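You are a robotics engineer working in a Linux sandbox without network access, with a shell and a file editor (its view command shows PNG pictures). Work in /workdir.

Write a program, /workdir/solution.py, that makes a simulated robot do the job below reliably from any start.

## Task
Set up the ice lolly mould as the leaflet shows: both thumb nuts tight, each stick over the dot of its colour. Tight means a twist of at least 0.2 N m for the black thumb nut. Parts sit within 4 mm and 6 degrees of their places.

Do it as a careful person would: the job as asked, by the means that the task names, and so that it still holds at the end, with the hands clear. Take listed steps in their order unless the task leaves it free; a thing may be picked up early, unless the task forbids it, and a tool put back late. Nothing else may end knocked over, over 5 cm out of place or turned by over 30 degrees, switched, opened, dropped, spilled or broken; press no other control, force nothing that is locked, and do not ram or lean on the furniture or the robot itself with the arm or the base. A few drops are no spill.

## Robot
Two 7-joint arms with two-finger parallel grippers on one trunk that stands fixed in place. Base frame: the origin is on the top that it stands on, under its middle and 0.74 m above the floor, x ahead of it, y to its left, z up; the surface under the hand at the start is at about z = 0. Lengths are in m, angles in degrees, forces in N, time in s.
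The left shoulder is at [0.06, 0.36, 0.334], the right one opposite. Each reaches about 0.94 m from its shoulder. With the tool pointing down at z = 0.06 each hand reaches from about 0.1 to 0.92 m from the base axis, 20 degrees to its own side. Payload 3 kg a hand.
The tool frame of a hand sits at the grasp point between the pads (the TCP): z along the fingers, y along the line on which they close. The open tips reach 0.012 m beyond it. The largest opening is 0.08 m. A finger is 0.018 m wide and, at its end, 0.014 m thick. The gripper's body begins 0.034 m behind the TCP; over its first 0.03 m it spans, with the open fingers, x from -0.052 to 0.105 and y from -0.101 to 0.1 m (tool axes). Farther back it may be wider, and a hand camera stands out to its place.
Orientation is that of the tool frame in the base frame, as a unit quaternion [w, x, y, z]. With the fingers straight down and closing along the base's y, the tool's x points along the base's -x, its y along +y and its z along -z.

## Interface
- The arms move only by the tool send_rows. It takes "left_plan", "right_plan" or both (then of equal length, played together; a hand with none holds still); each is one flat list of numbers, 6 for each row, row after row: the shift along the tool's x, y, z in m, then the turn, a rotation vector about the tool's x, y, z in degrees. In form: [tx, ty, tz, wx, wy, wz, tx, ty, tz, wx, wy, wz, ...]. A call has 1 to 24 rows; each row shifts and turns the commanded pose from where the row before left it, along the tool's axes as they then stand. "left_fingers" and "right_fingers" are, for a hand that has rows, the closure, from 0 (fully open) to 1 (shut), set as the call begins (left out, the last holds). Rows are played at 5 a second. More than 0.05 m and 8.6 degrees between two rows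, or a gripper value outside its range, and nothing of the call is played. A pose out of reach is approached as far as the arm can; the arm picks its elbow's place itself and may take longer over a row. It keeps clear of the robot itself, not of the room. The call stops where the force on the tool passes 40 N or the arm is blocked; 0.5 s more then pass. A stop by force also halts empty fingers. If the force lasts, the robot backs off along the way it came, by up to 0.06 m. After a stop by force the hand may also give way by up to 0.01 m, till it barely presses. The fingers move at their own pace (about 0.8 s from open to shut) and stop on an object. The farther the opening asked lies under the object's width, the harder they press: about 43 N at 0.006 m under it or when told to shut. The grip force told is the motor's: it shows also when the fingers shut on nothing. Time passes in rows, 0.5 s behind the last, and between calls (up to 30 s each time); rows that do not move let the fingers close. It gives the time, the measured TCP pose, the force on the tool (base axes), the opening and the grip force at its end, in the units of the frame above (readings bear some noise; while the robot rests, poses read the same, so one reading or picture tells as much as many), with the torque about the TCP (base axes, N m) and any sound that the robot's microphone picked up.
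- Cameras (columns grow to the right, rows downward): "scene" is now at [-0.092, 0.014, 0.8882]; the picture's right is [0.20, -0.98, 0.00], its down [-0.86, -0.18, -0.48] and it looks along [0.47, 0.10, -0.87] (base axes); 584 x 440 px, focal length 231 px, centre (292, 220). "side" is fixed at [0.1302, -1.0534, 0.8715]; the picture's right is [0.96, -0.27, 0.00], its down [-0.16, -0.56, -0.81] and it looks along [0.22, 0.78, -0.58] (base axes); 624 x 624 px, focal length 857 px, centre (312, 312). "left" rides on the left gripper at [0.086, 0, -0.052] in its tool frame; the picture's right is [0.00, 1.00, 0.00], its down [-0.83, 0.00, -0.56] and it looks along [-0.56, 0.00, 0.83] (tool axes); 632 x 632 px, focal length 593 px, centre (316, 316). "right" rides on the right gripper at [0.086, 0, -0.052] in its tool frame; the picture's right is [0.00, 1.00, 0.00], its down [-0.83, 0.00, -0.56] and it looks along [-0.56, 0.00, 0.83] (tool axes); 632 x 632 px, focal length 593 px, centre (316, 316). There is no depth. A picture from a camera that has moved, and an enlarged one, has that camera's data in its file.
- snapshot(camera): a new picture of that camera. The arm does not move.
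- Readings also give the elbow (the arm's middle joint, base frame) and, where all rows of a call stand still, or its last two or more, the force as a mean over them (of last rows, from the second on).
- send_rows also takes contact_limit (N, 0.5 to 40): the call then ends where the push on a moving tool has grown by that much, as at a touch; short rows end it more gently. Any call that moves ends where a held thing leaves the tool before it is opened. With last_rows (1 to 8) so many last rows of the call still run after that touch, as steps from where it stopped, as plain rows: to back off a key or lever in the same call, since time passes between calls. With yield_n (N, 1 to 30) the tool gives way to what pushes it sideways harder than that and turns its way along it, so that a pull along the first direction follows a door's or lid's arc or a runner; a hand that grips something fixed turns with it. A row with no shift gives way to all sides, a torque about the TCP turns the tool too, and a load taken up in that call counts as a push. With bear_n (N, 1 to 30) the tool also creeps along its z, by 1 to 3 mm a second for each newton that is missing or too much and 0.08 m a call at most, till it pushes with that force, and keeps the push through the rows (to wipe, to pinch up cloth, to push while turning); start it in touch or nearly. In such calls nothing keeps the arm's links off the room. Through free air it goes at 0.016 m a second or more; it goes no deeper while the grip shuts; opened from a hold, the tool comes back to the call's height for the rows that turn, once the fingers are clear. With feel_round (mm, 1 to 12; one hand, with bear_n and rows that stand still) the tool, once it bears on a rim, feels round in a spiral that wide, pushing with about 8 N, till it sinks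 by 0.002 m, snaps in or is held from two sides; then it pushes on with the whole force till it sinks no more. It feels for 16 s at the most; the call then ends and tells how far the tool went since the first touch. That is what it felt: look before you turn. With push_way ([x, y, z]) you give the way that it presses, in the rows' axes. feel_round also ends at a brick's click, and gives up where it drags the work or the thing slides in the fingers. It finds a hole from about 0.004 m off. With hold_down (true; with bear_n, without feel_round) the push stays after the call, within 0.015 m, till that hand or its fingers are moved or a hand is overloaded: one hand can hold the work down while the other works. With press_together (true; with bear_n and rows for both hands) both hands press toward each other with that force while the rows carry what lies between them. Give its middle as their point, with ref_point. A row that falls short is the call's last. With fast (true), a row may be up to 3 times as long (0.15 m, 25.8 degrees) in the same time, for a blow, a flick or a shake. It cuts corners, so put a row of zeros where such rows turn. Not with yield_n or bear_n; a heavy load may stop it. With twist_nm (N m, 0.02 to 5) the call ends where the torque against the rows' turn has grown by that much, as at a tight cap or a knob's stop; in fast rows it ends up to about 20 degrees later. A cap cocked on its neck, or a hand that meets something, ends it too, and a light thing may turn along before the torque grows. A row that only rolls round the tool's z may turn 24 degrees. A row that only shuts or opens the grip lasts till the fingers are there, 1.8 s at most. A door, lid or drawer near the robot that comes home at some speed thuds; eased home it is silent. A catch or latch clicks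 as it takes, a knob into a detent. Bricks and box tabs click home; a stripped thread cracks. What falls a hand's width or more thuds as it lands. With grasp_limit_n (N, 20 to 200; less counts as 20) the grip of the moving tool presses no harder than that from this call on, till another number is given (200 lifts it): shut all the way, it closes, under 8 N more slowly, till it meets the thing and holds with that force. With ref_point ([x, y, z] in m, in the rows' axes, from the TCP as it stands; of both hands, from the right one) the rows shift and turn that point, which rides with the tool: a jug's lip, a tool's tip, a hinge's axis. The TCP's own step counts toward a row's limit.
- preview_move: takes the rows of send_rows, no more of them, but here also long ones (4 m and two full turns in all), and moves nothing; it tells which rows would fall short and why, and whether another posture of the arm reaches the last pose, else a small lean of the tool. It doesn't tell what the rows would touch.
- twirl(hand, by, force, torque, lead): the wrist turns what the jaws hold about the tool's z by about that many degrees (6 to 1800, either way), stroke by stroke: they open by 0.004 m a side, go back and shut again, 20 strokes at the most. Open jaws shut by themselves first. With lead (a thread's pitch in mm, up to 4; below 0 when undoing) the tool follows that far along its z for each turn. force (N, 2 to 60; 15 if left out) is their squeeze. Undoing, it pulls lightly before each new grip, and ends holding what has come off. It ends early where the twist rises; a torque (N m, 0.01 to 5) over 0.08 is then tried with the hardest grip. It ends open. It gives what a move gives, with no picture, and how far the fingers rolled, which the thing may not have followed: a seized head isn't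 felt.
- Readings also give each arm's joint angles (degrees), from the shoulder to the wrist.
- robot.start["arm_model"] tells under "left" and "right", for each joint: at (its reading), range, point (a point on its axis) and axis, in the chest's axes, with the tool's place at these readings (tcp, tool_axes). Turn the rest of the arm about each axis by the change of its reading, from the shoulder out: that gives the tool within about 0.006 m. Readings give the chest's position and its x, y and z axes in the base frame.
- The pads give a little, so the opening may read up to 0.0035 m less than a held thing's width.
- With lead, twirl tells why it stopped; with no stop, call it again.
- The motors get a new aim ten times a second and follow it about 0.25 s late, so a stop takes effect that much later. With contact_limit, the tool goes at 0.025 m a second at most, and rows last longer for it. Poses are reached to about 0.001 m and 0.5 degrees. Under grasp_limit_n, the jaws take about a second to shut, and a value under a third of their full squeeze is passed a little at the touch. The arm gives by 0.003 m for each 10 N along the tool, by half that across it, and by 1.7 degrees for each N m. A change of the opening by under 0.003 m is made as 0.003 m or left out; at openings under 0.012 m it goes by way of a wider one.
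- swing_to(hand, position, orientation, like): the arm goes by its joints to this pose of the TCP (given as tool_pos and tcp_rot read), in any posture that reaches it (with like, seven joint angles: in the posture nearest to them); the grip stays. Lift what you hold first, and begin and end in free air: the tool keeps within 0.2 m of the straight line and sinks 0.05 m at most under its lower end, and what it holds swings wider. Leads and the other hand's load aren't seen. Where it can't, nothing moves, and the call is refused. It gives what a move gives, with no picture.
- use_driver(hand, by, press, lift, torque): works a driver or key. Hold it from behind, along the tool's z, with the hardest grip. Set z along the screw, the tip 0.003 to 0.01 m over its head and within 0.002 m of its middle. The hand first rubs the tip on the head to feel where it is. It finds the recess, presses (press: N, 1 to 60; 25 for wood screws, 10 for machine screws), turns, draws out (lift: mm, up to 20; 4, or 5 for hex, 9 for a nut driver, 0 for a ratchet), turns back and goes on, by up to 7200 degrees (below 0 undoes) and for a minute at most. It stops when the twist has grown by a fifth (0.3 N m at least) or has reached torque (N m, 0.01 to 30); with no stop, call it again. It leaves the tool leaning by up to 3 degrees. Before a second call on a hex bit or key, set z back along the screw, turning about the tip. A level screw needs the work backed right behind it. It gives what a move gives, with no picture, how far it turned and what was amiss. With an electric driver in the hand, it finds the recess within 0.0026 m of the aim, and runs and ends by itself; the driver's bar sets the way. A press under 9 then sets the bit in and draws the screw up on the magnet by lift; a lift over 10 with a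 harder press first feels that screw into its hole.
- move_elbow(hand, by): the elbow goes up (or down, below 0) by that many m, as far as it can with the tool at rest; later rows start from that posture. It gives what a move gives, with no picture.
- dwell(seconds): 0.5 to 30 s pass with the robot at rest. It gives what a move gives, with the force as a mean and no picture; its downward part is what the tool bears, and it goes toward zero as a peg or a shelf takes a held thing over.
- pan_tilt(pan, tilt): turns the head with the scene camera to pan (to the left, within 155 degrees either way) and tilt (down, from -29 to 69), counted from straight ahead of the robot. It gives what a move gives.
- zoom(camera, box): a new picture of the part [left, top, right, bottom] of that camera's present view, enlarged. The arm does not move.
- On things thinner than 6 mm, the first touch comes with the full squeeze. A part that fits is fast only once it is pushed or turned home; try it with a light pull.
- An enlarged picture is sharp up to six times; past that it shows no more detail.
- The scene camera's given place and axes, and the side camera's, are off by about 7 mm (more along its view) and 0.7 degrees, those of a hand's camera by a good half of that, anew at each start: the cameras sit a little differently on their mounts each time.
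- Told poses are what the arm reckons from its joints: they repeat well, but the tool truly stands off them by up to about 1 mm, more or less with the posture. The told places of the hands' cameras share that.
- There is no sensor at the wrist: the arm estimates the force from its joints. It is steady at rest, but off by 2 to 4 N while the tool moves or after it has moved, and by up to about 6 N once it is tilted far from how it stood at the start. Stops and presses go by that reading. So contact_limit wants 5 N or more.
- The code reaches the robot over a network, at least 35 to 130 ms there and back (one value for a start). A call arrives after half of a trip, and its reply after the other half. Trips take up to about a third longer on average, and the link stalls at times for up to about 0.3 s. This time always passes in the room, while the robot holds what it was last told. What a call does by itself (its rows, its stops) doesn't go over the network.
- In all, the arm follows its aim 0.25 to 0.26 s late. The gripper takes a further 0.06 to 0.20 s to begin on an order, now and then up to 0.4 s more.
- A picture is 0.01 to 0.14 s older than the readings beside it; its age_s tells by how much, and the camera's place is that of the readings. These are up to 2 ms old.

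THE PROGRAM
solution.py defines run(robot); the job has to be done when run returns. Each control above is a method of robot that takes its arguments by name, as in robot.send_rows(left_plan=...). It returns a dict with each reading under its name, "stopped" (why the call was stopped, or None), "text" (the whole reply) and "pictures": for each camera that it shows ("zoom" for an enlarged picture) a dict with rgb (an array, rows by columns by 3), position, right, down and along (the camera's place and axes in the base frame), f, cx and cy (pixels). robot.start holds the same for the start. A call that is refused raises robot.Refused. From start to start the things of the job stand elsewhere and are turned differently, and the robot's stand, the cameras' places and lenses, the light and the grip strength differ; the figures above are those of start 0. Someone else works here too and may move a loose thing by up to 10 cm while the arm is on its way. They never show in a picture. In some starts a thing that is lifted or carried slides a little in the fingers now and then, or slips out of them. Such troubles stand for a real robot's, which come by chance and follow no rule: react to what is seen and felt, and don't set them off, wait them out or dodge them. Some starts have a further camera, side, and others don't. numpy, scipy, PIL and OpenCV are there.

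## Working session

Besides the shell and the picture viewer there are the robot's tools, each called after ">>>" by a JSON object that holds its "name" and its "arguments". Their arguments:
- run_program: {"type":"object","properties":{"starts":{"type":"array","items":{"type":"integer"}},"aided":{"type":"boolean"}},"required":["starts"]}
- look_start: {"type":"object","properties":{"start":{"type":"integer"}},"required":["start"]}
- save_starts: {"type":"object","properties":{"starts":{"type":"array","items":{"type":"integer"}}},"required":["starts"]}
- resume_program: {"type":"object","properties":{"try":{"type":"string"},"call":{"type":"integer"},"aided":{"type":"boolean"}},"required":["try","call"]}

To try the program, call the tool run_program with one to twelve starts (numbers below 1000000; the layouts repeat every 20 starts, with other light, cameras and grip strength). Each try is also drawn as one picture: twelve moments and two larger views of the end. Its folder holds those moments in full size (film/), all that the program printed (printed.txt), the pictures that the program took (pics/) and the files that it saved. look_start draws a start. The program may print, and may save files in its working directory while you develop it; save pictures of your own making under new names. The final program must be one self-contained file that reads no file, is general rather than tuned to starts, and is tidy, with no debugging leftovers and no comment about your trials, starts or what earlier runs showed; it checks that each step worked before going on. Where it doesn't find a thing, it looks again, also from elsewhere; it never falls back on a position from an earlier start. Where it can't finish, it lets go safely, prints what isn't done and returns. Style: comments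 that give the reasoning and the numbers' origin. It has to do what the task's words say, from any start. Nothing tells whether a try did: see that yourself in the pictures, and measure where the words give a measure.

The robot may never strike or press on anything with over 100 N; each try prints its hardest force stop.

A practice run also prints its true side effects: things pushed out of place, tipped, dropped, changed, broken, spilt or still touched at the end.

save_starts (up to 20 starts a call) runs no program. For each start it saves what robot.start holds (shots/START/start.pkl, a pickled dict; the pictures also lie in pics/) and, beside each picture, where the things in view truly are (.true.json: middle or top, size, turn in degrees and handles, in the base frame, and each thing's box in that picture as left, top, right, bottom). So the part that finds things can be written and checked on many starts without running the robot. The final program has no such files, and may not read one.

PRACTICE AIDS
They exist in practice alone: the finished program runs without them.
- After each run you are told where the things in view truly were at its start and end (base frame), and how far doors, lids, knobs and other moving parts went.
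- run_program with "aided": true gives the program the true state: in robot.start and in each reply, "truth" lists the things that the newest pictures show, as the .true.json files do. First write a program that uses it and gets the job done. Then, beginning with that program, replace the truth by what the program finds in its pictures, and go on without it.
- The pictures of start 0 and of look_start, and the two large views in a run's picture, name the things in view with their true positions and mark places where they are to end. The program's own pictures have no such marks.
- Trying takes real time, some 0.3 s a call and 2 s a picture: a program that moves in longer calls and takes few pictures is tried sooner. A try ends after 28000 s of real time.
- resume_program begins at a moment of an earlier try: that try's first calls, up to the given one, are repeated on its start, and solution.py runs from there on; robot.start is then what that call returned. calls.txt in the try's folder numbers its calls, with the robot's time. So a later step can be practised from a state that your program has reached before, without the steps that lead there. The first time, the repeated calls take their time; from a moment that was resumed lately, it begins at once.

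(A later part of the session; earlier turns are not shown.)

```bash
cd /workdir && ls && cmp final.py solution.py; wc final.py final_032.py solution.py; diff final_032.py final.py
```

```text
__pycache__
a.txt
b.txt
bg
build.sh
cal7_avg0.npy
cal7_cam0.npy
cal7_cam1.npy
cal7_mix0.npy
cal7_mix1.npy
cal7_tool0.npy
dev.py
devlib.py
e1.py
e2.py
ed.py
endm.py
final.py
final_032.py
kin.py
lay.py
lg
ln
m2.py
main.py
meas.py
mont.py
off.py
offp.py
pics
pn
runs
shots
sim.py
sn
sol_dev.py
sol_drop.py
sol_mess.py
sol_nut.py
sol_res.py
sol_stat.py
solution.py
src
src_019
src_023
src_026
src_028
src_029
src_030
src_031
src_031a
src_032
src_034
start0
t1.py
t10.py
t11.py
t12.py
t13.py
t14.py
t2.py
t23.py
t24.py
t25.py
t26.py
t27.py
t28.py
t29.py
t3.py
t4.py
t4k.py
t5.py
t6.py
t7.py
t8.py
t9.py
tr
tri.py
v
final.py solution.py differ: byte 42110, line 860
  2545  17249 135198 final.py
  2540  17179 134717 final_032.py
  2540  17179 134717 solution.py
  7625  51607 404632 total
860c860
<             raise Trouble(f"the {self.side} arm fell short: {reply['stopped']}")
---
>             raise Trouble(f"the {self.side} arm fell short: {reply['stopped'] or 'the pose is out of its reach'}")
1527c1527,1528
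<                 if score < 0.62:        # the frame's many edges alone make up 0.55 of a cup
---
>                 # The frame's many edges alone make up 0.55 of a cup, but nothing else has a stick's colour.
>                 if score < (0.52 if shape in STICKS.values() else 0.62):
1839c1840,1842
<             if score > (0.5 if looks_right(shape, where, views[-1]) else 0.8):
---
>             # Colours can mislead: seen straight down, a cup's bottom mirrors the light.
>             if score > (0.5 if looks_right(shape, where, views[-1])
>                         else 0.65 if near(where, thing.pose, 0.003, 5) else 0.8):
1946c1949
<         return arm.line(raised(arm.aim, height - self.height(arm, goal)), speed, touch=6)
---
>         return arm.line(raised(arm.aim, min(0, height - self.height(arm, goal))), speed, touch=6)
1969a1973
>                 # Slowly again at the end, since it may hang lower in the fingers than it seems.
1971c1975,1976
<                 self.lower(arm, goal, way.short + 0.001, 0.025)
---
>                 if self.lower(arm, goal, way.short + 0.01, 0.025):
>                     self.lower(arm, goal, way.short + 0.001, 0.008)
2466c2471
<         if not arm.held and arm.read("finger_force") > 5:
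---
>         if not arm.held and (arm.read("finger_force") > 5 or arm.gap < 0.0015):
```

```bash
cd /workdir && cp final.py solution.py && python3 -m py_compile solution.py && grep -n "open(\|truth\|#DEV\|pickle" solution.py | head
```

```text
(no output)
```

>>> {"name": "run_program", "arguments": {"starts": [188,189,190,191,192,193,194,195,196,197,198,199]}}

```text
start 188: the program ran to its end; ended at 1228 s after 721 calls; force stops 0; side effects: none; picture: runs/035_start188/film.png
truly, at the start (base frame, m): lolly mould frame middle [0.31, 0.203, 0.056], turned -91.0 degrees; lolly mould cup middle [0.285, 0.61, 0.045], turned -90.0 degrees; lolly stick middle [0.33, -0.092, 0.055], turned -93.0 degrees; lolly mould cup middle [0.353, 0.7, 0.041], turned -101.0 degrees; lolly stick middle [0.413, -0.036, 0.055], turned -93.0 degrees; lolly mould cup middle [0.436, 0.238, 0.041], turned 19.0 degrees; lolly stick middle [0.327, -0.152, 0.055], turned -93.0 degrees; lolly mould cup middle [0.439, 0.311, 0.041], turned 40.0 degrees; lolly stick middle [0.41, -0.096, 0.055], turned -93.0 degrees; lolly mould cup middle [0.405, 0.53, 0.045], turned -90.0 degrees; lolly stick middle [0.407, -0.156, 0.055], turned -93.0 degrees; lolly mould cup middle [0.405, 0.45, 0.045], turned -90.0 degrees; lolly stick middle [0.334, -0.032, 0.055], turned -93.0 degrees; stick guide bar middle [0.304, -0.213, 0.034], turned -3.0 degrees; black thumb nut middle [0.228, -0.039, 0.028], turned -93.0 degrees; black thumb nut middle [0.224, -0.119, 0.028], turned -93.0 degrees
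truly, at the end (base frame, m): lolly mould frame middle [0.309, 0.203, 0.056], turned -91.0 degrees; lolly mould cup middle [0.31, 0.185, 0.05], turned 89.0 degrees; lolly stick middle [0.309, 0.185, 0.09], turned -91.0 degrees; lolly mould cup middle [0.308, 0.113, 0.05], turned 89.0 degrees; lolly stick middle [0.31, 0.257, 0.09], turned -91.0 degrees; lolly mould cup middle [0.31, 0.256, 0.05], turned 89.0 degrees; lolly stick middle [0.308, 0.149, 0.09], turned -91.0 degrees; lolly mould cup middle [0.311, 0.293, 0.05], turned 89.0 degrees; lolly stick middle [0.312, 0.293, 0.09], turned 89.0 degrees; lolly mould cup middle [0.309, 0.149, 0.05], turned 89.0 degrees; lolly stick middle [0.311, 0.221, 0.09], turned 89.0 degrees; lolly mould cup middle [0.31, 0.221, 0.05], turned 89.0 degrees; lolly stick middle [0.309, 0.113, 0.09], turned 89.0 degrees; stick guide bar middle [0.31, 0.203, 0.095], turned 89.0 degrees; black thumb nut middle [0.312, 0.329, 0.107], turned 69.0 degrees; black thumb nut middle [0.307, 0.077, 0.107], turned -113.0 degrees
The mould is set up, and both nuts are tight.

start 189: the program ran to its end; ended at 1306 s after 728 calls; force stops 0; side effects: none; picture: runs/035_start189/film.png
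truly, at the start (base frame, m): lolly mould frame middle [0.268, -0.126, 0.056], turned -179.0 degrees; lolly mould cup middle [0.168, 0.021, 0.041], turned -75.0 degrees; lolly stick middle [0.346, -0.405, 0.055], turned -106.0 degrees; lolly mould cup middle [0.398, -0.001, 0.041], turned 162.0 degrees; lolly stick middle [0.44, -0.37, 0.055], turned -106.0 degrees; lolly mould cup middle [0.182, 0.206, 0.041], turned 3.0 degrees; lolly stick middle [0.329, -0.462, 0.055], turned -106.0 degrees; lolly mould cup middle [0.537, 0.409, 0.041], turned -3.0 degrees; lolly stick middle [0.423, -0.427, 0.055], turned -106.0 degrees; lolly mould cup middle [0.272, 0.02, 0.041], turned 89.0 degrees; lolly stick middle [0.406, -0.485, 0.055], turned -106.0 degrees; lolly mould cup middle [0.469, -0.05, 0.041], turned -5.0 degrees; lolly stick middle [0.363, -0.347, 0.055], turned -106.0 degrees; stick guide bar middle [0.293, -0.517, 0.034], turned -16.0 degrees; black thumb nut middle [0.259, -0.33, 0.028], turned -106.0 degrees; black thumb nut middle [0.236, -0.407, 0.028], turned -106.0 degrees
truly, at the end (base frame, m): lolly mould frame middle [0.266, -0.124, 0.056], turned 180.0 degrees; lolly mould cup middle [0.212, -0.124, 0.05], turned 0.0 degrees; lolly stick middle [0.248, -0.123, 0.09], turned 0.0 degrees; lolly mould cup middle [0.32, -0.124, 0.05], turned 180.0 degrees; lolly stick middle [0.32, -0.124, 0.09], turned 0.0 degrees; lolly mould cup middle [0.356, -0.124, 0.05], turned 0.0 degrees; lolly stick middle [0.212, -0.123, 0.09], turned 0.0 degrees; lolly mould cup middle [0.248, -0.124, 0.05], turned 0.0 degrees; lolly stick middle [0.357, -0.124, 0.09], turned 0.0 degrees; lolly mould cup middle [0.176, -0.124, 0.05], turned 0.0 degrees; lolly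 stick middle [0.284, -0.124, 0.09], turned 0.0 degrees; lolly mould cup middle [0.284, -0.125, 0.05], turned 0.0 degrees; lolly stick middle [0.176, -0.123, 0.09], turned 180.0 degrees; stick guide bar middle [0.267, -0.124, 0.095], turned 0.0 degrees; black thumb nut middle [0.14, -0.124, 0.107], turned -84.0 degrees; black thumb nut middle [0.392, -0.124, 0.107], turned 175.0 degrees
The mould is set up, and both nuts are tight.

start 190: the program ran to its end; ended at 1265 s after 776 calls; force stops 0; side effects: none; picture: runs/035_start190/film.png
truly, at the start (base frame, m): lolly mould frame middle [0.234, 0.119, 0.056], turned -132.0 degrees; lolly mould cup middle [0.322, 0.605, 0.041], turned 92.0 degrees; lolly stick middle [0.384, -0.144, 0.055], turned -90.0 degrees; lolly mould cup middle [0.285, 0.43, 0.045], turned -90.0 degrees; lolly stick middle [0.463, -0.083, 0.055], turned -90.0 degrees; lolly mould cup middle [0.44, 0.271, 0.041], turned -22.0 degrees; lolly stick middle [0.384, -0.204, 0.055], turned -90.0 degrees; lolly mould cup middle [0.418, 0.633, 0.041], turned 0.0 degrees; lolly stick middle [0.464, -0.143, 0.055], turned -90.0 degrees; lolly mould cup middle [0.431, 0.152, 0.041], turned 67.0 degrees; lolly stick middle [0.464, -0.203, 0.055], turned -90.0 degrees; lolly mould cup middle [0.447, 0.016, 0.041], turned 69.0 degrees; lolly stick middle [0.383, -0.084, 0.055], turned -90.0 degrees; stick guide bar middle [0.364, -0.267, 0.034], turned 0.0 degrees; black thumb nut middle [0.278, -0.097, 0.028], turned -90.0 degrees; black thumb nut middle [0.279, -0.177, 0.028], turned -90.0 degrees
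truly, at the end (base frame, m): lolly mould frame middle [0.235, 0.118, 0.056], turned -132.0 degrees; lolly mould cup middle [0.199, 0.078, 0.05], turned -132.0 degrees; lolly stick middle [0.223, 0.105, 0.09], turned 48.0 degrees; lolly mould cup middle [0.223, 0.105, 0.05], turned 48.0 degrees; lolly stick middle [0.271, 0.158, 0.09], turned 48.0 degrees; lolly mould cup middle [0.247, 0.131, 0.05], turned -132.0 degrees; lolly stick middle [0.247, 0.131, 0.09], turned 48.0 degrees; lolly mould cup middle [0.175, 0.051, 0.05], turned -132.0 degrees; lolly stick middle [0.296, 0.184, 0.09], turned 48.0 degrees; lolly mould cup middle [0.295, 0.185, 0.05], turned -132.0 degrees; lolly stick middle [0.2, 0.078, 0.09], turned 48.0 degrees; lolly mould cup middle [0.271, 0.159, 0.05], turned 48.0 degrees; lolly stick middle [0.176, 0.05, 0.09], turned 48.0 degrees; stick guide bar middle [0.236, 0.118, 0.095], turned 48.0 degrees; black thumb nut middle [0.319, 0.212, 0.107], turned 43.0 degrees; black thumb nut middle [0.151, 0.024, 0.107], turned 31.0 degrees
The mould is set up, and both nuts are tight.

start 191: the program ran to its end; ended at 1654 s after 945 calls; force stops 0; side effects: none; picture: runs/035_start191/film.png
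truly, at the start (base frame, m): lolly mould frame middle [0.262, -0.105, 0.056], turned -149.0 degrees; lolly mould cup middle [0.094, 0.103, 0.041], turned 73.0 degrees; lolly stick middle [0.345, -0.382, 0.055], turned -85.0 degrees; lolly mould cup middle [0.146, 0.222, 0.041], turned -40.0 degrees; lolly stick middle [0.419, -0.315, 0.055], turned -85.0 degrees; lolly mould cup middle [0.377, 0.065, 0.041], turned 177.0 degrees; lolly stick middle [0.35, -0.441, 0.055], turned -85.0 degrees; lolly mould cup middle [0.548, 0.319, 0.041], turned 20.0 degrees; lolly stick middle [0.425, -0.375, 0.055], turned -85.0 degrees; lolly mould cup middle [0.237, 0.44, 0.041], turned -58.0 degrees; lolly stick middle [0.43, -0.435, 0.055], turned -85.0 degrees; lolly mould cup middle [0.382, 0.423, 0.041], turned 158.0 degrees; lolly stick middle [0.34, -0.322, 0.055], turned -85.0 degrees; stick guide bar middle [0.335, -0.506, 0.034], turned 5.0 degrees; black thumb nut middle [0.236, -0.344, 0.028], turned -85.0 degrees; black thumb nut middle [0.243, -0.423, 0.028], turned -85.0 degrees
truly, at the end (base frame, m): lolly mould frame middle [0.261, -0.104, 0.056], turned -150.0 degrees; lolly mould cup middle [0.338, -0.059, 0.05], turned 31.0 degrees; lolly stick middle [0.245, -0.113, 0.09], turned 31.0 degrees; lolly mould cup middle [0.276, -0.095, 0.05], turned 30.0 degrees; lolly stick middle [0.307, -0.076, 0.09], turned 29.0 degrees; lolly mould cup middle [0.245, -0.113, 0.05], turned -149.0 degrees; lolly stick middle [0.214, -0.131, 0.09], turned 30.0 degrees; lolly mould cup middle [0.183, -0.149, 0.05], turned -150.0 degrees; lolly stick middle [0.338, -0.057, 0.09], turned 30.0 degrees; lolly mould cup middle [0.307, -0.077, 0.05], turned -150.0 degrees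; lolly stick middle [0.276, -0.094, 0.09], turned 30.0 degrees; lolly mould cup middle [0.214, -0.131, 0.05], turned 30.0 degrees; lolly stick middle [0.182, -0.148, 0.09], turned -149.0 degrees; stick guide bar middle [0.26, -0.103, 0.095], turned 30.0 degrees; black thumb nut middle [0.369, -0.04, 0.107], turned -81.0 degrees; black thumb nut middle [0.152, -0.167, 0.107], turned -143.0 degrees
Trouble: the right arm fell short: the pose is out of its reach.
Trouble: the right arm fell short: the pose is out of its reach.
Trouble: the right arm has no clear way.
Trouble: the thumb nut has slid in the fingers.
The mould is set up, and both nuts are tight.

start 192: the program ran to its end; ended at 1530 s after 892 calls; force stops 0; side effects: none; picture: runs/035_start192/film.png
truly, at the start (base frame, m): lolly mould frame middle [0.347, 0.206, 0.056], turned -90.0 degrees; lolly mould cup middle [0.181, 0.43, 0.041], turned 171.0 degrees; lolly stick middle [0.284, -0.088, 0.055], turned -98.0 degrees; lolly mould cup middle [0.285, 0.53, 0.045], turned -90.0 degrees; lolly stick middle [0.371, -0.039, 0.055], turned -98.0 degrees; lolly mould cup middle [0.225, 0.198, 0.041], turned -171.0 degrees; lolly stick middle [0.275, -0.147, 0.055], turned -98.0 degrees; lolly mould cup middle [0.15, 0.696, 0.041], turned -93.0 degrees; lolly stick middle [0.363, -0.099, 0.055], turned -98.0 degrees; lolly mould cup middle [0.35, 0.734, 0.041], turned -82.0 degrees; lolly stick middle [0.354, -0.158, 0.055], turned -98.0 degrees; lolly mould cup middle [0.457, 0.085, 0.041], turned 139.0 degrees; lolly stick middle [0.292, -0.028, 0.055], turned -98.0 degrees; stick guide bar middle [0.247, -0.206, 0.034], turned -8.0 degrees; black thumb nut middle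 [0.186, -0.026, 0.028], turned -98.0 degrees; black thumb nut middle [0.175, -0.105, 0.028], turned -98.0 degrees
truly, at the end (base frame, m): lolly mould frame middle [0.346, 0.207, 0.056], turned -90.0 degrees; lolly mould cup middle [0.346, 0.261, 0.05], turned 90.0 degrees; lolly stick middle [0.347, 0.296, 0.09], turned -91.0 degrees; lolly mould cup middle [0.346, 0.189, 0.05], turned 90.0 degrees; lolly stick middle [0.347, 0.261, 0.09], turned 90.0 degrees; lolly mould cup middle [0.347, 0.297, 0.05], turned -90.0 degrees; lolly stick middle [0.346, 0.153, 0.09], turned -91.0 degrees; lolly mould cup middle [0.346, 0.152, 0.05], turned -90.0 degrees; lolly stick middle [0.347, 0.189, 0.09], turned 89.0 degrees; lolly mould cup middle [0.346, 0.117, 0.05], turned 90.0 degrees; lolly stick middle [0.346, 0.224, 0.09], turned 89.0 degrees; lolly mould cup middle [0.346, 0.224, 0.05], turned 89.0 degrees; lolly stick middle [0.346, 0.116, 0.09], turned 90.0 degrees; stick guide bar middle [0.347, 0.206, 0.095], turned 90.0 degrees; black thumb nut middle [0.347, 0.333, 0.107], turned 65.0 degrees; black thumb nut middle [0.346, 0.081, 0.107], turned -110.0 degrees
Trouble: the thumb nut slipped out of the fingers.
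Trouble: the yellow stick slipped out of the fingers.
The mould is set up, and both nuts are tight.

start 193: the program ran to its end; ended at 1338 s after 810 calls; force stops 0; side effects: none; picture: runs/035_start193/film.png
truly, at the start (base frame, m): lolly mould frame middle [0.352, -0.016, 0.056], turned -169.0 degrees; lolly mould cup middle [0.302, 0.404, 0.045], turned -89.0 degrees; lolly stick middle [0.371, -0.28, 0.055], turned -100.0 degrees; lolly mould cup middle [0.159, 0.115, 0.041], turned -3.0 degrees; lolly stick middle [0.46, -0.234, 0.055], turned -100.0 degrees; lolly mould cup middle [0.191, 0.284, 0.041], turned -105.0 degrees; lolly stick middle [0.361, -0.339, 0.055], turned -100.0 degrees; lolly mould cup middle [0.342, 0.529, 0.041], turned -97.0 degrees; lolly stick middle [0.45, -0.293, 0.055], turned -100.0 degrees; lolly mould cup middle [0.583, 0.4, 0.041], turned 111.0 degrees; lolly stick middle [0.44, -0.352, 0.055], turned -100.0 degrees; lolly mould cup middle [0.223, 0.129, 0.041], turned 43.0 degrees; lolly stick middle [0.381, -0.221, 0.055], turned -100.0 degrees; stick guide bar middle [0.331, -0.398, 0.034], turned -10.0 degrees; black thumb nut middle [0.275, -0.216, 0.028], turned -100.0 degrees; black thumb nut middle [0.262, -0.295, 0.028], turned -100.0 degrees
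truly, at the end (base frame, m): lolly mould frame middle [0.347, -0.009, 0.056], turned -173.0 degrees; lolly mould cup middle [0.293, -0.015, 0.05], turned 7.0 degrees; lolly stick middle [0.329, -0.011, 0.09], turned -172.0 degrees; lolly mould cup middle [0.365, -0.007, 0.05], turned 7.0 degrees; lolly stick middle [0.402, -0.001, 0.09], turned -173.0 degrees; lolly mould cup middle [0.329, -0.011, 0.05], turned 7.0 degrees; lolly stick middle [0.293, -0.015, 0.09], turned -172.0 degrees; lolly mould cup middle [0.401, -0.002, 0.05], turned -172.0 degrees; lolly stick middle [0.436, 0.003, 0.09], turned 8.0 degrees; lolly mould cup middle [0.437, 0.002, 0.05], turned 7.0 degrees; lolly stick middle [0.365, -0.006, 0.09], turned 8.0 degrees; lolly mould cup middle [0.258, -0.021, 0.05], turned 7.0 degrees; lolly stick middle [0.258, -0.019, 0.09], turned -172.0 degrees; stick guide bar middle [0.347, -0.008, 0.095], turned -173.0 degrees; black thumb nut middle [0.472, 0.007, 0.107], turned 161.0 degrees; black thumb nut middle [0.222, -0.025, 0.107], turned -106.0 degrees
The mould is set up, and both nuts are tight.

start 194: the program ran to its end; ended at 1375 s after 796 calls; force stops 0; side effects: none; picture: runs/035_start194/film.png
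truly, at the start (base frame, m): lolly mould frame middle [0.342, -0.119, 0.056], turned 175.0 degrees; lolly mould cup middle [0.28, 0.047, 0.041], turned -125.0 degrees; lolly stick middle [0.358, -0.375, 0.055], turned -111.0 degrees; lolly mould cup middle [0.381, 0.389, 0.041], turned 27.0 degrees; lolly stick middle [0.454, -0.348, 0.055], turned -111.0 degrees; lolly mould cup middle [0.205, -0.016, 0.041], turned 93.0 degrees; lolly stick middle [0.336, -0.431, 0.055], turned -111.0 degrees; lolly mould cup middle [0.405, 0.31, 0.045], turned -90.0 degrees; lolly stick middle [0.432, -0.404, 0.055], turned -111.0 degrees; lolly mould cup middle [0.236, 0.398, 0.041], turned 69.0 degrees; lolly stick middle [0.411, -0.46, 0.055], turned -111.0 degrees; lolly mould cup middle [0.442, 0.036, 0.041], turned 127.0 degrees; lolly stick middle [0.379, -0.319, 0.055], turned -111.0 degrees; stick guide bar middle [0.295, -0.483, 0.034], turned -21.0 degrees; black thumb nut middle [0.277, -0.294, 0.028], turned -111.0 degrees; black thumb nut middle [0.248, -0.368, 0.028], turned -111.0 degrees
truly, at the end (base frame, m): lolly mould frame middle [0.34, -0.117, 0.056], turned 174.0 degrees; lolly mould cup middle [0.394, -0.122, 0.05], turned -6.0 degrees; lolly stick middle [0.323, -0.115, 0.09], turned 174.0 degrees; lolly mould cup middle [0.251, -0.108, 0.05], turned -6.0 degrees; lolly stick middle [0.393, -0.123, 0.09], turned -6.0 degrees; lolly mould cup middle [0.323, -0.115, 0.05], turned -6.0 degrees; lolly stick middle [0.286, -0.112, 0.09], turned -6.0 degrees; lolly mould cup middle [0.358, -0.119, 0.05], turned 174.0 degrees; lolly stick middle [0.429, -0.127, 0.09], turned -6.0 degrees; lolly mould cup middle [0.286, -0.112, 0.05], turned -6.0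 degrees; lolly stick middle [0.357, -0.12, 0.09], turned -6.0 degrees; lolly mould cup middle [0.429, -0.126, 0.05], turned 174.0 degrees; lolly stick middle [0.251, -0.107, 0.09], turned -6.0 degrees; stick guide bar middle [0.34, -0.117, 0.095], turned -6.0 degrees; black thumb nut middle [0.215, -0.104, 0.107], turned -41.0 degrees; black thumb nut middle [0.465, -0.13, 0.107], turned -46.0 degrees
Trouble: the right arm has no clear way.
The mould is set up, and both nuts are tight.

start 195: the program ran to its end; ended at 1575 s after 907 calls; force stops 0; side effects: none; picture: runs/035_start195/film.png
truly, at the start (base frame, m): lolly mould frame middle [0.325, -0.175, 0.056], turned -90.0 degrees; lolly mould cup middle [0.33, 0.312, 0.041], turned -59.0 degrees; lolly stick middle [0.352, -0.498, 0.055], turned -109.0 degrees; lolly mould cup middle [0.285, 0.13, 0.045], turned -90.0 degrees; lolly stick middle [0.447, -0.467, 0.055], turned -109.0 degrees; lolly mould cup middle [0.445, -0.175, 0.041], turned 59.0 degrees; lolly stick middle [0.332, -0.555, 0.055], turned -109.0 degrees; lolly mould cup middle [0.405, 0.21, 0.045], turned -90.0 degrees; lolly stick middle [0.427, -0.524, 0.055], turned -109.0 degrees; lolly mould cup middle [0.13, -0.077, 0.041], turned 9.0 degrees; lolly stick middle [0.408, -0.581, 0.055], turned -109.0 degrees; lolly mould cup middle [0.159, -0.218, 0.041], turned -81.0 degrees; lolly stick middle [0.371, -0.442, 0.055], turned -109.0 degrees; stick guide bar middle [0.293, -0.608, 0.034], turned -19.0 degrees; black thumb nut middle [0.267, -0.42, 0.028], turned -109.0 degrees; black thumb nut middle [0.242, -0.496, 0.028], turned -109.0 degrees
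truly, at the end (base frame, m): lolly mould frame middle [0.325, -0.174, 0.056], turned -89.0 degrees; lolly mould cup middle [0.325, -0.12, 0.05], turned -90.0 degrees; lolly stick middle [0.326, -0.192, 0.09], turned -90.0 degrees; lolly mould cup middle [0.325, -0.083, 0.05], turned -89.0 degrees; lolly stick middle [0.325, -0.12, 0.09], turned 91.0 degrees; lolly mould cup middle [0.326, -0.264, 0.05], turned -89.0 degrees; lolly stick middle [0.325, -0.227, 0.09], turned -90.0 degrees; lolly mould cup middle [0.326, -0.156, 0.05], turned -89.0 degrees; lolly stick middle [0.324, -0.083, 0.09], turned -89.0 degrees; lolly mould cup middle [0.326, -0.192, 0.05], turned -89.0 degrees; lolly stick middle [0.324, -0.156, 0.09], turned 90.0 degrees; lolly mould cup middle [0.325, -0.228, 0.05], turned -89.0 degrees; lolly stick middle [0.325, -0.264, 0.09], turned -89.0 degrees; stick guide bar middle [0.325, -0.174, 0.095], turned 90.0 degrees; black thumb nut middle [0.327, -0.3, 0.107], turned -72.0 degrees; black thumb nut middle [0.324, -0.048, 0.107], turned -23.0 degrees
Trouble: the thumb nut is not where it was.
Trouble: the right arm has no clear way.
Trouble: the fingers did not close squarely on the pink stick.
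The mould is set up, and both nuts are tight.

start 196: the program ran to its end; ended at 1276 s after 744 calls; force stops 0; side effects: none; picture: runs/035_start196/film.png
truly, at the start (base frame, m): lolly mould frame middle [0.365, -0.234, 0.056], turned -87.0 degrees; lolly mould cup middle [0.328, 0.297, 0.041], turned 128.0 degrees; lolly stick middle [0.286, -0.542, 0.055], turned -100.0 degrees; lolly mould cup middle [0.108, -0.102, 0.041], turned -159.0 degrees; lolly stick middle [0.376, -0.497, 0.055], turned -100.0 degrees; lolly mould cup middle [0.236, -0.124, 0.041], turned -8.0 degrees; lolly stick middle [0.275, -0.601, 0.055], turned -100.0 degrees; lolly mould cup middle [0.355, 0.16, 0.045], turned -90.0 degrees; lolly stick middle [0.365, -0.556, 0.055], turned -100.0 degrees; lolly mould cup middle [0.207, -0.193, 0.041], turned -82.0 degrees; lolly stick middle [0.354, -0.615, 0.055], turned -100.0 degrees; lolly mould cup middle [0.173, -0.116, 0.041], turned -10.0 degrees; lolly stick middle [0.297, -0.483, 0.055], turned -100.0 degrees; stick guide bar middle [0.245, -0.659, 0.034], turned -10.0 degrees; black thumb nut middle [0.191, -0.477, 0.028], turned -100.0 degrees; black thumb nut middle [0.177, -0.555, 0.028], turned -100.0 degrees
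truly, at the end (base frame, m): lolly mould frame middle [0.36, -0.232, 0.056], turned -88.0 degrees; lolly mould cup middle [0.357, -0.142, 0.05], turned 91.0 degrees; lolly stick middle [0.361, -0.25, 0.09], turned -88.0 degrees; lolly mould cup middle [0.363, -0.322, 0.05], turned -88.0 degrees; lolly stick middle [0.359, -0.178, 0.09], turned 92.0 degrees; lolly mould cup middle [0.36, -0.214, 0.05], turned 92.0 degrees; lolly stick middle [0.362, -0.286, 0.09], turned -88.0 degrees; lolly mould cup middle [0.361, -0.25, 0.05], turned -88.0 degrees; lolly stick middle [0.358, -0.142, 0.09], turned 92.0 degrees; lolly mould cup middle [0.362, -0.286, 0.05], turned 91.0 degrees; lolly stick middle [0.361, -0.214, 0.09], turned 92.0 degrees; lolly mould cup middle [0.358, -0.178, 0.05], turned 91.0 degrees; lolly stick middle [0.363, -0.322, 0.09], turned -87.0 degrees; stick guide bar middle [0.361, -0.232, 0.095], turned 92.0 degrees; black thumb nut middle [0.356, -0.106, 0.107], turned 39.0 degrees; black thumb nut middle [0.364, -0.358, 0.107], turned -91.0 degrees
The mould is set up, and both nuts are tight.

start 197: the program ran to its end; ended at 1533 s after 780 calls; force stops 0; side effects: none; picture: runs/035_start197/film.png
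truly, at the start (base frame, m): lolly mould frame middle [0.31, 0.219, 0.056], turned 0.0 degrees; lolly mould cup middle [0.171, 0.469, 0.021], turned -179.0 degrees; lolly stick middle [0.287, -0.036, 0.055], turned -67.0 degrees; lolly mould cup middle [0.267, 0.718, 0.041], turned 66.0 degrees; lolly stick middle [0.337, 0.05, 0.055], turned -67.0 degrees; lolly mould cup middle [0.3, 0.485, 0.045], turned -90.0 degrees; lolly stick middle [0.31, -0.091, 0.055], turned -67.0 degrees; lolly mould cup middle [0.42, 0.645, 0.045], turned -90.0 degrees; lolly stick middle [0.36, -0.005, 0.055], turned -67.0 degrees; lolly mould cup middle [0.42, 0.565, 0.045], turned -90.0 degrees; lolly stick middle [0.384, -0.061, 0.055], turned -67.0 degrees; lolly mould cup middle [0.42, 0.485, 0.045], turned -90.0 degrees; lolly stick middle [0.263, 0.019, 0.055], turned -67.0 degrees; stick guide bar middle [0.316, -0.157, 0.034], turned 23.0 degrees; black thumb nut middle [0.172, -0.033, 0.028], turned -67.0 degrees; black thumb nut middle [0.202, -0.107, 0.028], turned -67.0 degrees
truly, at the end (base frame, m): lolly mould frame middle [0.309, 0.217, 0.056], turned 1.0 degrees; lolly mould cup middle [0.219, 0.216, 0.05], turned 1.0 degrees; lolly stick middle [0.328, 0.217, 0.09], turned 1.0 degrees; lolly mould cup middle [0.292, 0.217, 0.05], turned 1.0 degrees; lolly stick middle [0.256, 0.216, 0.09], turned 1.0 degrees; lolly mould cup middle [0.255, 0.217, 0.05], turned -179.0 degrees; lolly stick middle [0.292, 0.218, 0.09], turned 1.0 degrees; lolly mould cup middle [0.328, 0.218, 0.05], turned 0.0 degrees; lolly stick middle [0.221, 0.217, 0.09], turned -179.0 degrees; lolly mould cup middle [0.399, 0.218, 0.05], turned -179.0 degrees; lolly stick middle [0.363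, 0.218, 0.09], turned 1.0 degrees; lolly mould cup middle [0.363, 0.218, 0.05], turned -179.0 degrees; lolly stick middle [0.399, 0.22, 0.09], turned 1.0 degrees; stick guide bar middle [0.31, 0.218, 0.095], turned -179.0 degrees; black thumb nut middle [0.183, 0.215, 0.107], turned -74.0 degrees; black thumb nut middle [0.435, 0.219, 0.107], turned -176.0 degrees
The mould is set up, and both nuts are tight.

start 198: the program ran to its end; ended at 1857 s after 907 calls; force stops 0; side effects: none; picture: runs/035_start198/film.png
truly, at the start (base frame, m): lolly mould frame middle [0.16, -0.134, 0.056], turned 3.0 degrees; lolly mould cup middle [0.411, -0.007, 0.041], turned -44.0 degrees; lolly stick middle [0.355, -0.364, 0.055], turned -89.0 degrees; lolly mould cup middle [0.204, 0.024, 0.041], turned 3.0 degrees; lolly stick middle [0.434, -0.302, 0.055], turned -89.0 degrees; lolly mould cup middle [0.113, 0.238, 0.041], turned 6.0 degrees; lolly stick middle [0.356, -0.424, 0.055], turned -89.0 degrees; lolly mould cup middle [0.426, 0.407, 0.041], turned -178.0 degrees; lolly stick middle [0.435, -0.362, 0.055], turned -89.0 degrees; lolly mould cup middle [0.328, -0.029, 0.041], turned -77.0 degrees; lolly stick middle [0.436, -0.422, 0.055], turned -89.0 degrees; lolly mould cup middle [0.43, -0.146, 0.041], turned 112.0 degrees; lolly stick middle [0.354, -0.304, 0.055], turned -89.0 degrees; stick guide bar middle [0.337, -0.487, 0.034], turned 1.0 degrees; black thumb nut middle [0.249, -0.319, 0.028], turned -89.0 degrees; black thumb nut middle [0.25, -0.399, 0.028], turned -89.0 degrees
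truly, at the end (base frame, m): lolly mould frame middle [0.16, -0.132, 0.056], turned 4.0 degrees; lolly mould cup middle [0.142, -0.133, 0.05], turned 4.0 degrees; lolly stick middle [0.071, -0.138, 0.09], turned -176.0 degrees; lolly mould cup middle [0.178, -0.131, 0.05], turned -176.0 degrees; lolly stick middle [0.106, -0.136, 0.09], turned 4.0 degrees; lolly mould cup middle [0.071, -0.139, 0.05], turned -176.0 degrees; lolly stick middle [0.143, -0.134, 0.09], turned 4.0 degrees; lolly mould cup middle [0.213, -0.129, 0.05], turned 4.0 degrees; lolly stick middle [0.178, -0.132, 0.09], turned 5.0 degrees; lolly mould cup middle [0.106, -0.136, 0.05], turned 4.0 degrees; lolly stick middle [0.214, -0.129, 0.09], turned 4.0 degrees; lolly mould cup middle [0.249, -0.126, 0.05], turned 4.0 degrees; lolly stick middle [0.25, -0.127, 0.09], turned -176.0 degrees; stick guide bar middle [0.16, -0.133, 0.095], turned -176.0 degrees; black thumb nut middle [0.035, -0.141, 0.107], turned -76.0 degrees; black thumb nut middle [0.286, -0.123, 0.107], turned 134.0 degrees
Trouble: the right arm fell short: the pose is out of its reach.
Trouble: the cup slipped out of the fingers.
The mould is set up, and both nuts are tight.

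start 199: the program ran to its end; ended at 1322 s after 776 calls; force stops 0; side effects: none; picture: runs/035_start199/film.png
truly, at the start (base frame, m): lolly mould frame middle [0.272, 0.221, 0.056], turned -143.0 degrees; lolly mould cup middle [0.494, 0.693, 0.041], turned -138.0 degrees; lolly stick middle [0.307, -0.073, 0.055], turned -66.0 degrees; lolly mould cup middle [0.235, 0.716, 0.041], turned 173.0 degrees; lolly stick middle [0.355, 0.015, 0.055], turned -66.0 degrees; lolly mould cup middle [0.172, 0.465, 0.041], turned -126.0 degrees; lolly stick middle [0.331, -0.128, 0.055], turned -66.0 degrees; lolly mould cup middle [0.412, 0.705, 0.041], turned 6.0 degrees; lolly stick middle [0.379, -0.04, 0.055], turned -66.0 degrees; lolly mould cup middle [0.405, 0.53, 0.045], turned -90.0 degrees; lolly stick middle [0.404, -0.094, 0.055], turned -66.0 degrees; lolly mould cup middle [0.472, 0.289, 0.041], turned 92.0 degrees; lolly stick middle [0.282, -0.018, 0.055], turned -66.0 degrees; stick guide bar middle [0.339, -0.193, 0.034], turned 24.0 degrees; black thumb nut middle [0.192, -0.073, 0.028], turned -66.0 degrees; black thumb nut middle [0.225, -0.146, 0.028], turned -66.0 degrees
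truly, at the end (base frame, m): lolly mould frame middle [0.271, 0.22, 0.056], turned -143.0 degrees; lolly mould cup middle [0.342, 0.274, 0.05], turned -143.0 degrees; lolly stick middle [0.342, 0.273, 0.09], turned 37.0 degrees; lolly mould cup middle [0.256, 0.209, 0.05], turned 37.0 degrees; lolly stick middle [0.313, 0.251, 0.09], turned 37.0 degrees; lolly mould cup middle [0.227, 0.187, 0.05], turned -143.0 degrees; lolly stick middle [0.284, 0.23, 0.09], turned 37.0 degrees; lolly mould cup middle [0.314, 0.253, 0.05], turned 37.0 degrees; lolly stick middle [0.256, 0.208, 0.09], turned 37.0 degrees; lolly mould cup middle [0.285, 0.231, 0.05], turned -143.0 degrees; lolly stick middle [0.227, 0.187, 0.09], turned 37.0 degrees; lolly mould cup middle [0.198, 0.166, 0.05], turned -143.0 degrees; lolly stick middle [0.198, 0.166, 0.09], turned 37.0 degrees; stick guide bar middle [0.27, 0.22, 0.095], turned -143.0 degrees; black thumb nut middle [0.17, 0.144, 0.107], turned 157.0 degrees; black thumb nut middle [0.372, 0.295, 0.107], turned -48.0 degrees
The mould is set up, and both nuts are tight.
```

```bash
cd /workdir && cat endm.py && python3 endm.py 035 && ls runs/035_start188 runs/035_start188/film
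```

```text
"""endm.py NNN: the last close picture of each try, cropped round the mould -> v/a.png (first six), v/b.png"""
import sys,glob,json,cv2,numpy as np,os
runs=sorted(glob.glob(f'runs/{sys.argv[1]}_start*'))
tiles=[]
for r in runs:
    fs=sorted(glob.glob(r+'/pics/*.png'),key=lambda f:int(os.path.basename(f).split('_')[0]))
    fs=[f for f in fs if 'scene' not in f][-2:]
    row=[]
    for f in fs:
        im=cv2.imread(f)[::-1,::-1][190:470].copy()
        cv2.putText(im,r.split('_')[-1]+' '+os.path.basename(f)[:-4],(2,14),0,.5,(0,0,255)); row.append(im)
    tiles.append(np.hstack(row))
for k,n in enumerate('abc'):
    if tiles[4*k:4*k+4]: cv2.imwrite(f'v/{n}.png',np.vstack(tiles[4*k:4*k+4]))
runs/035_start188:
calls.txt
film
film.png
pics
printed.txt
solution.py

runs/035_start188/film:
00_0s.png
01_32s.png
02_78s.png
03_141s.png
04_197s.png
05_278s.png
06_390s.png
07_544s.png
08_767s.png
09_904s.png
10_1060s.png
11_1228s.png
```

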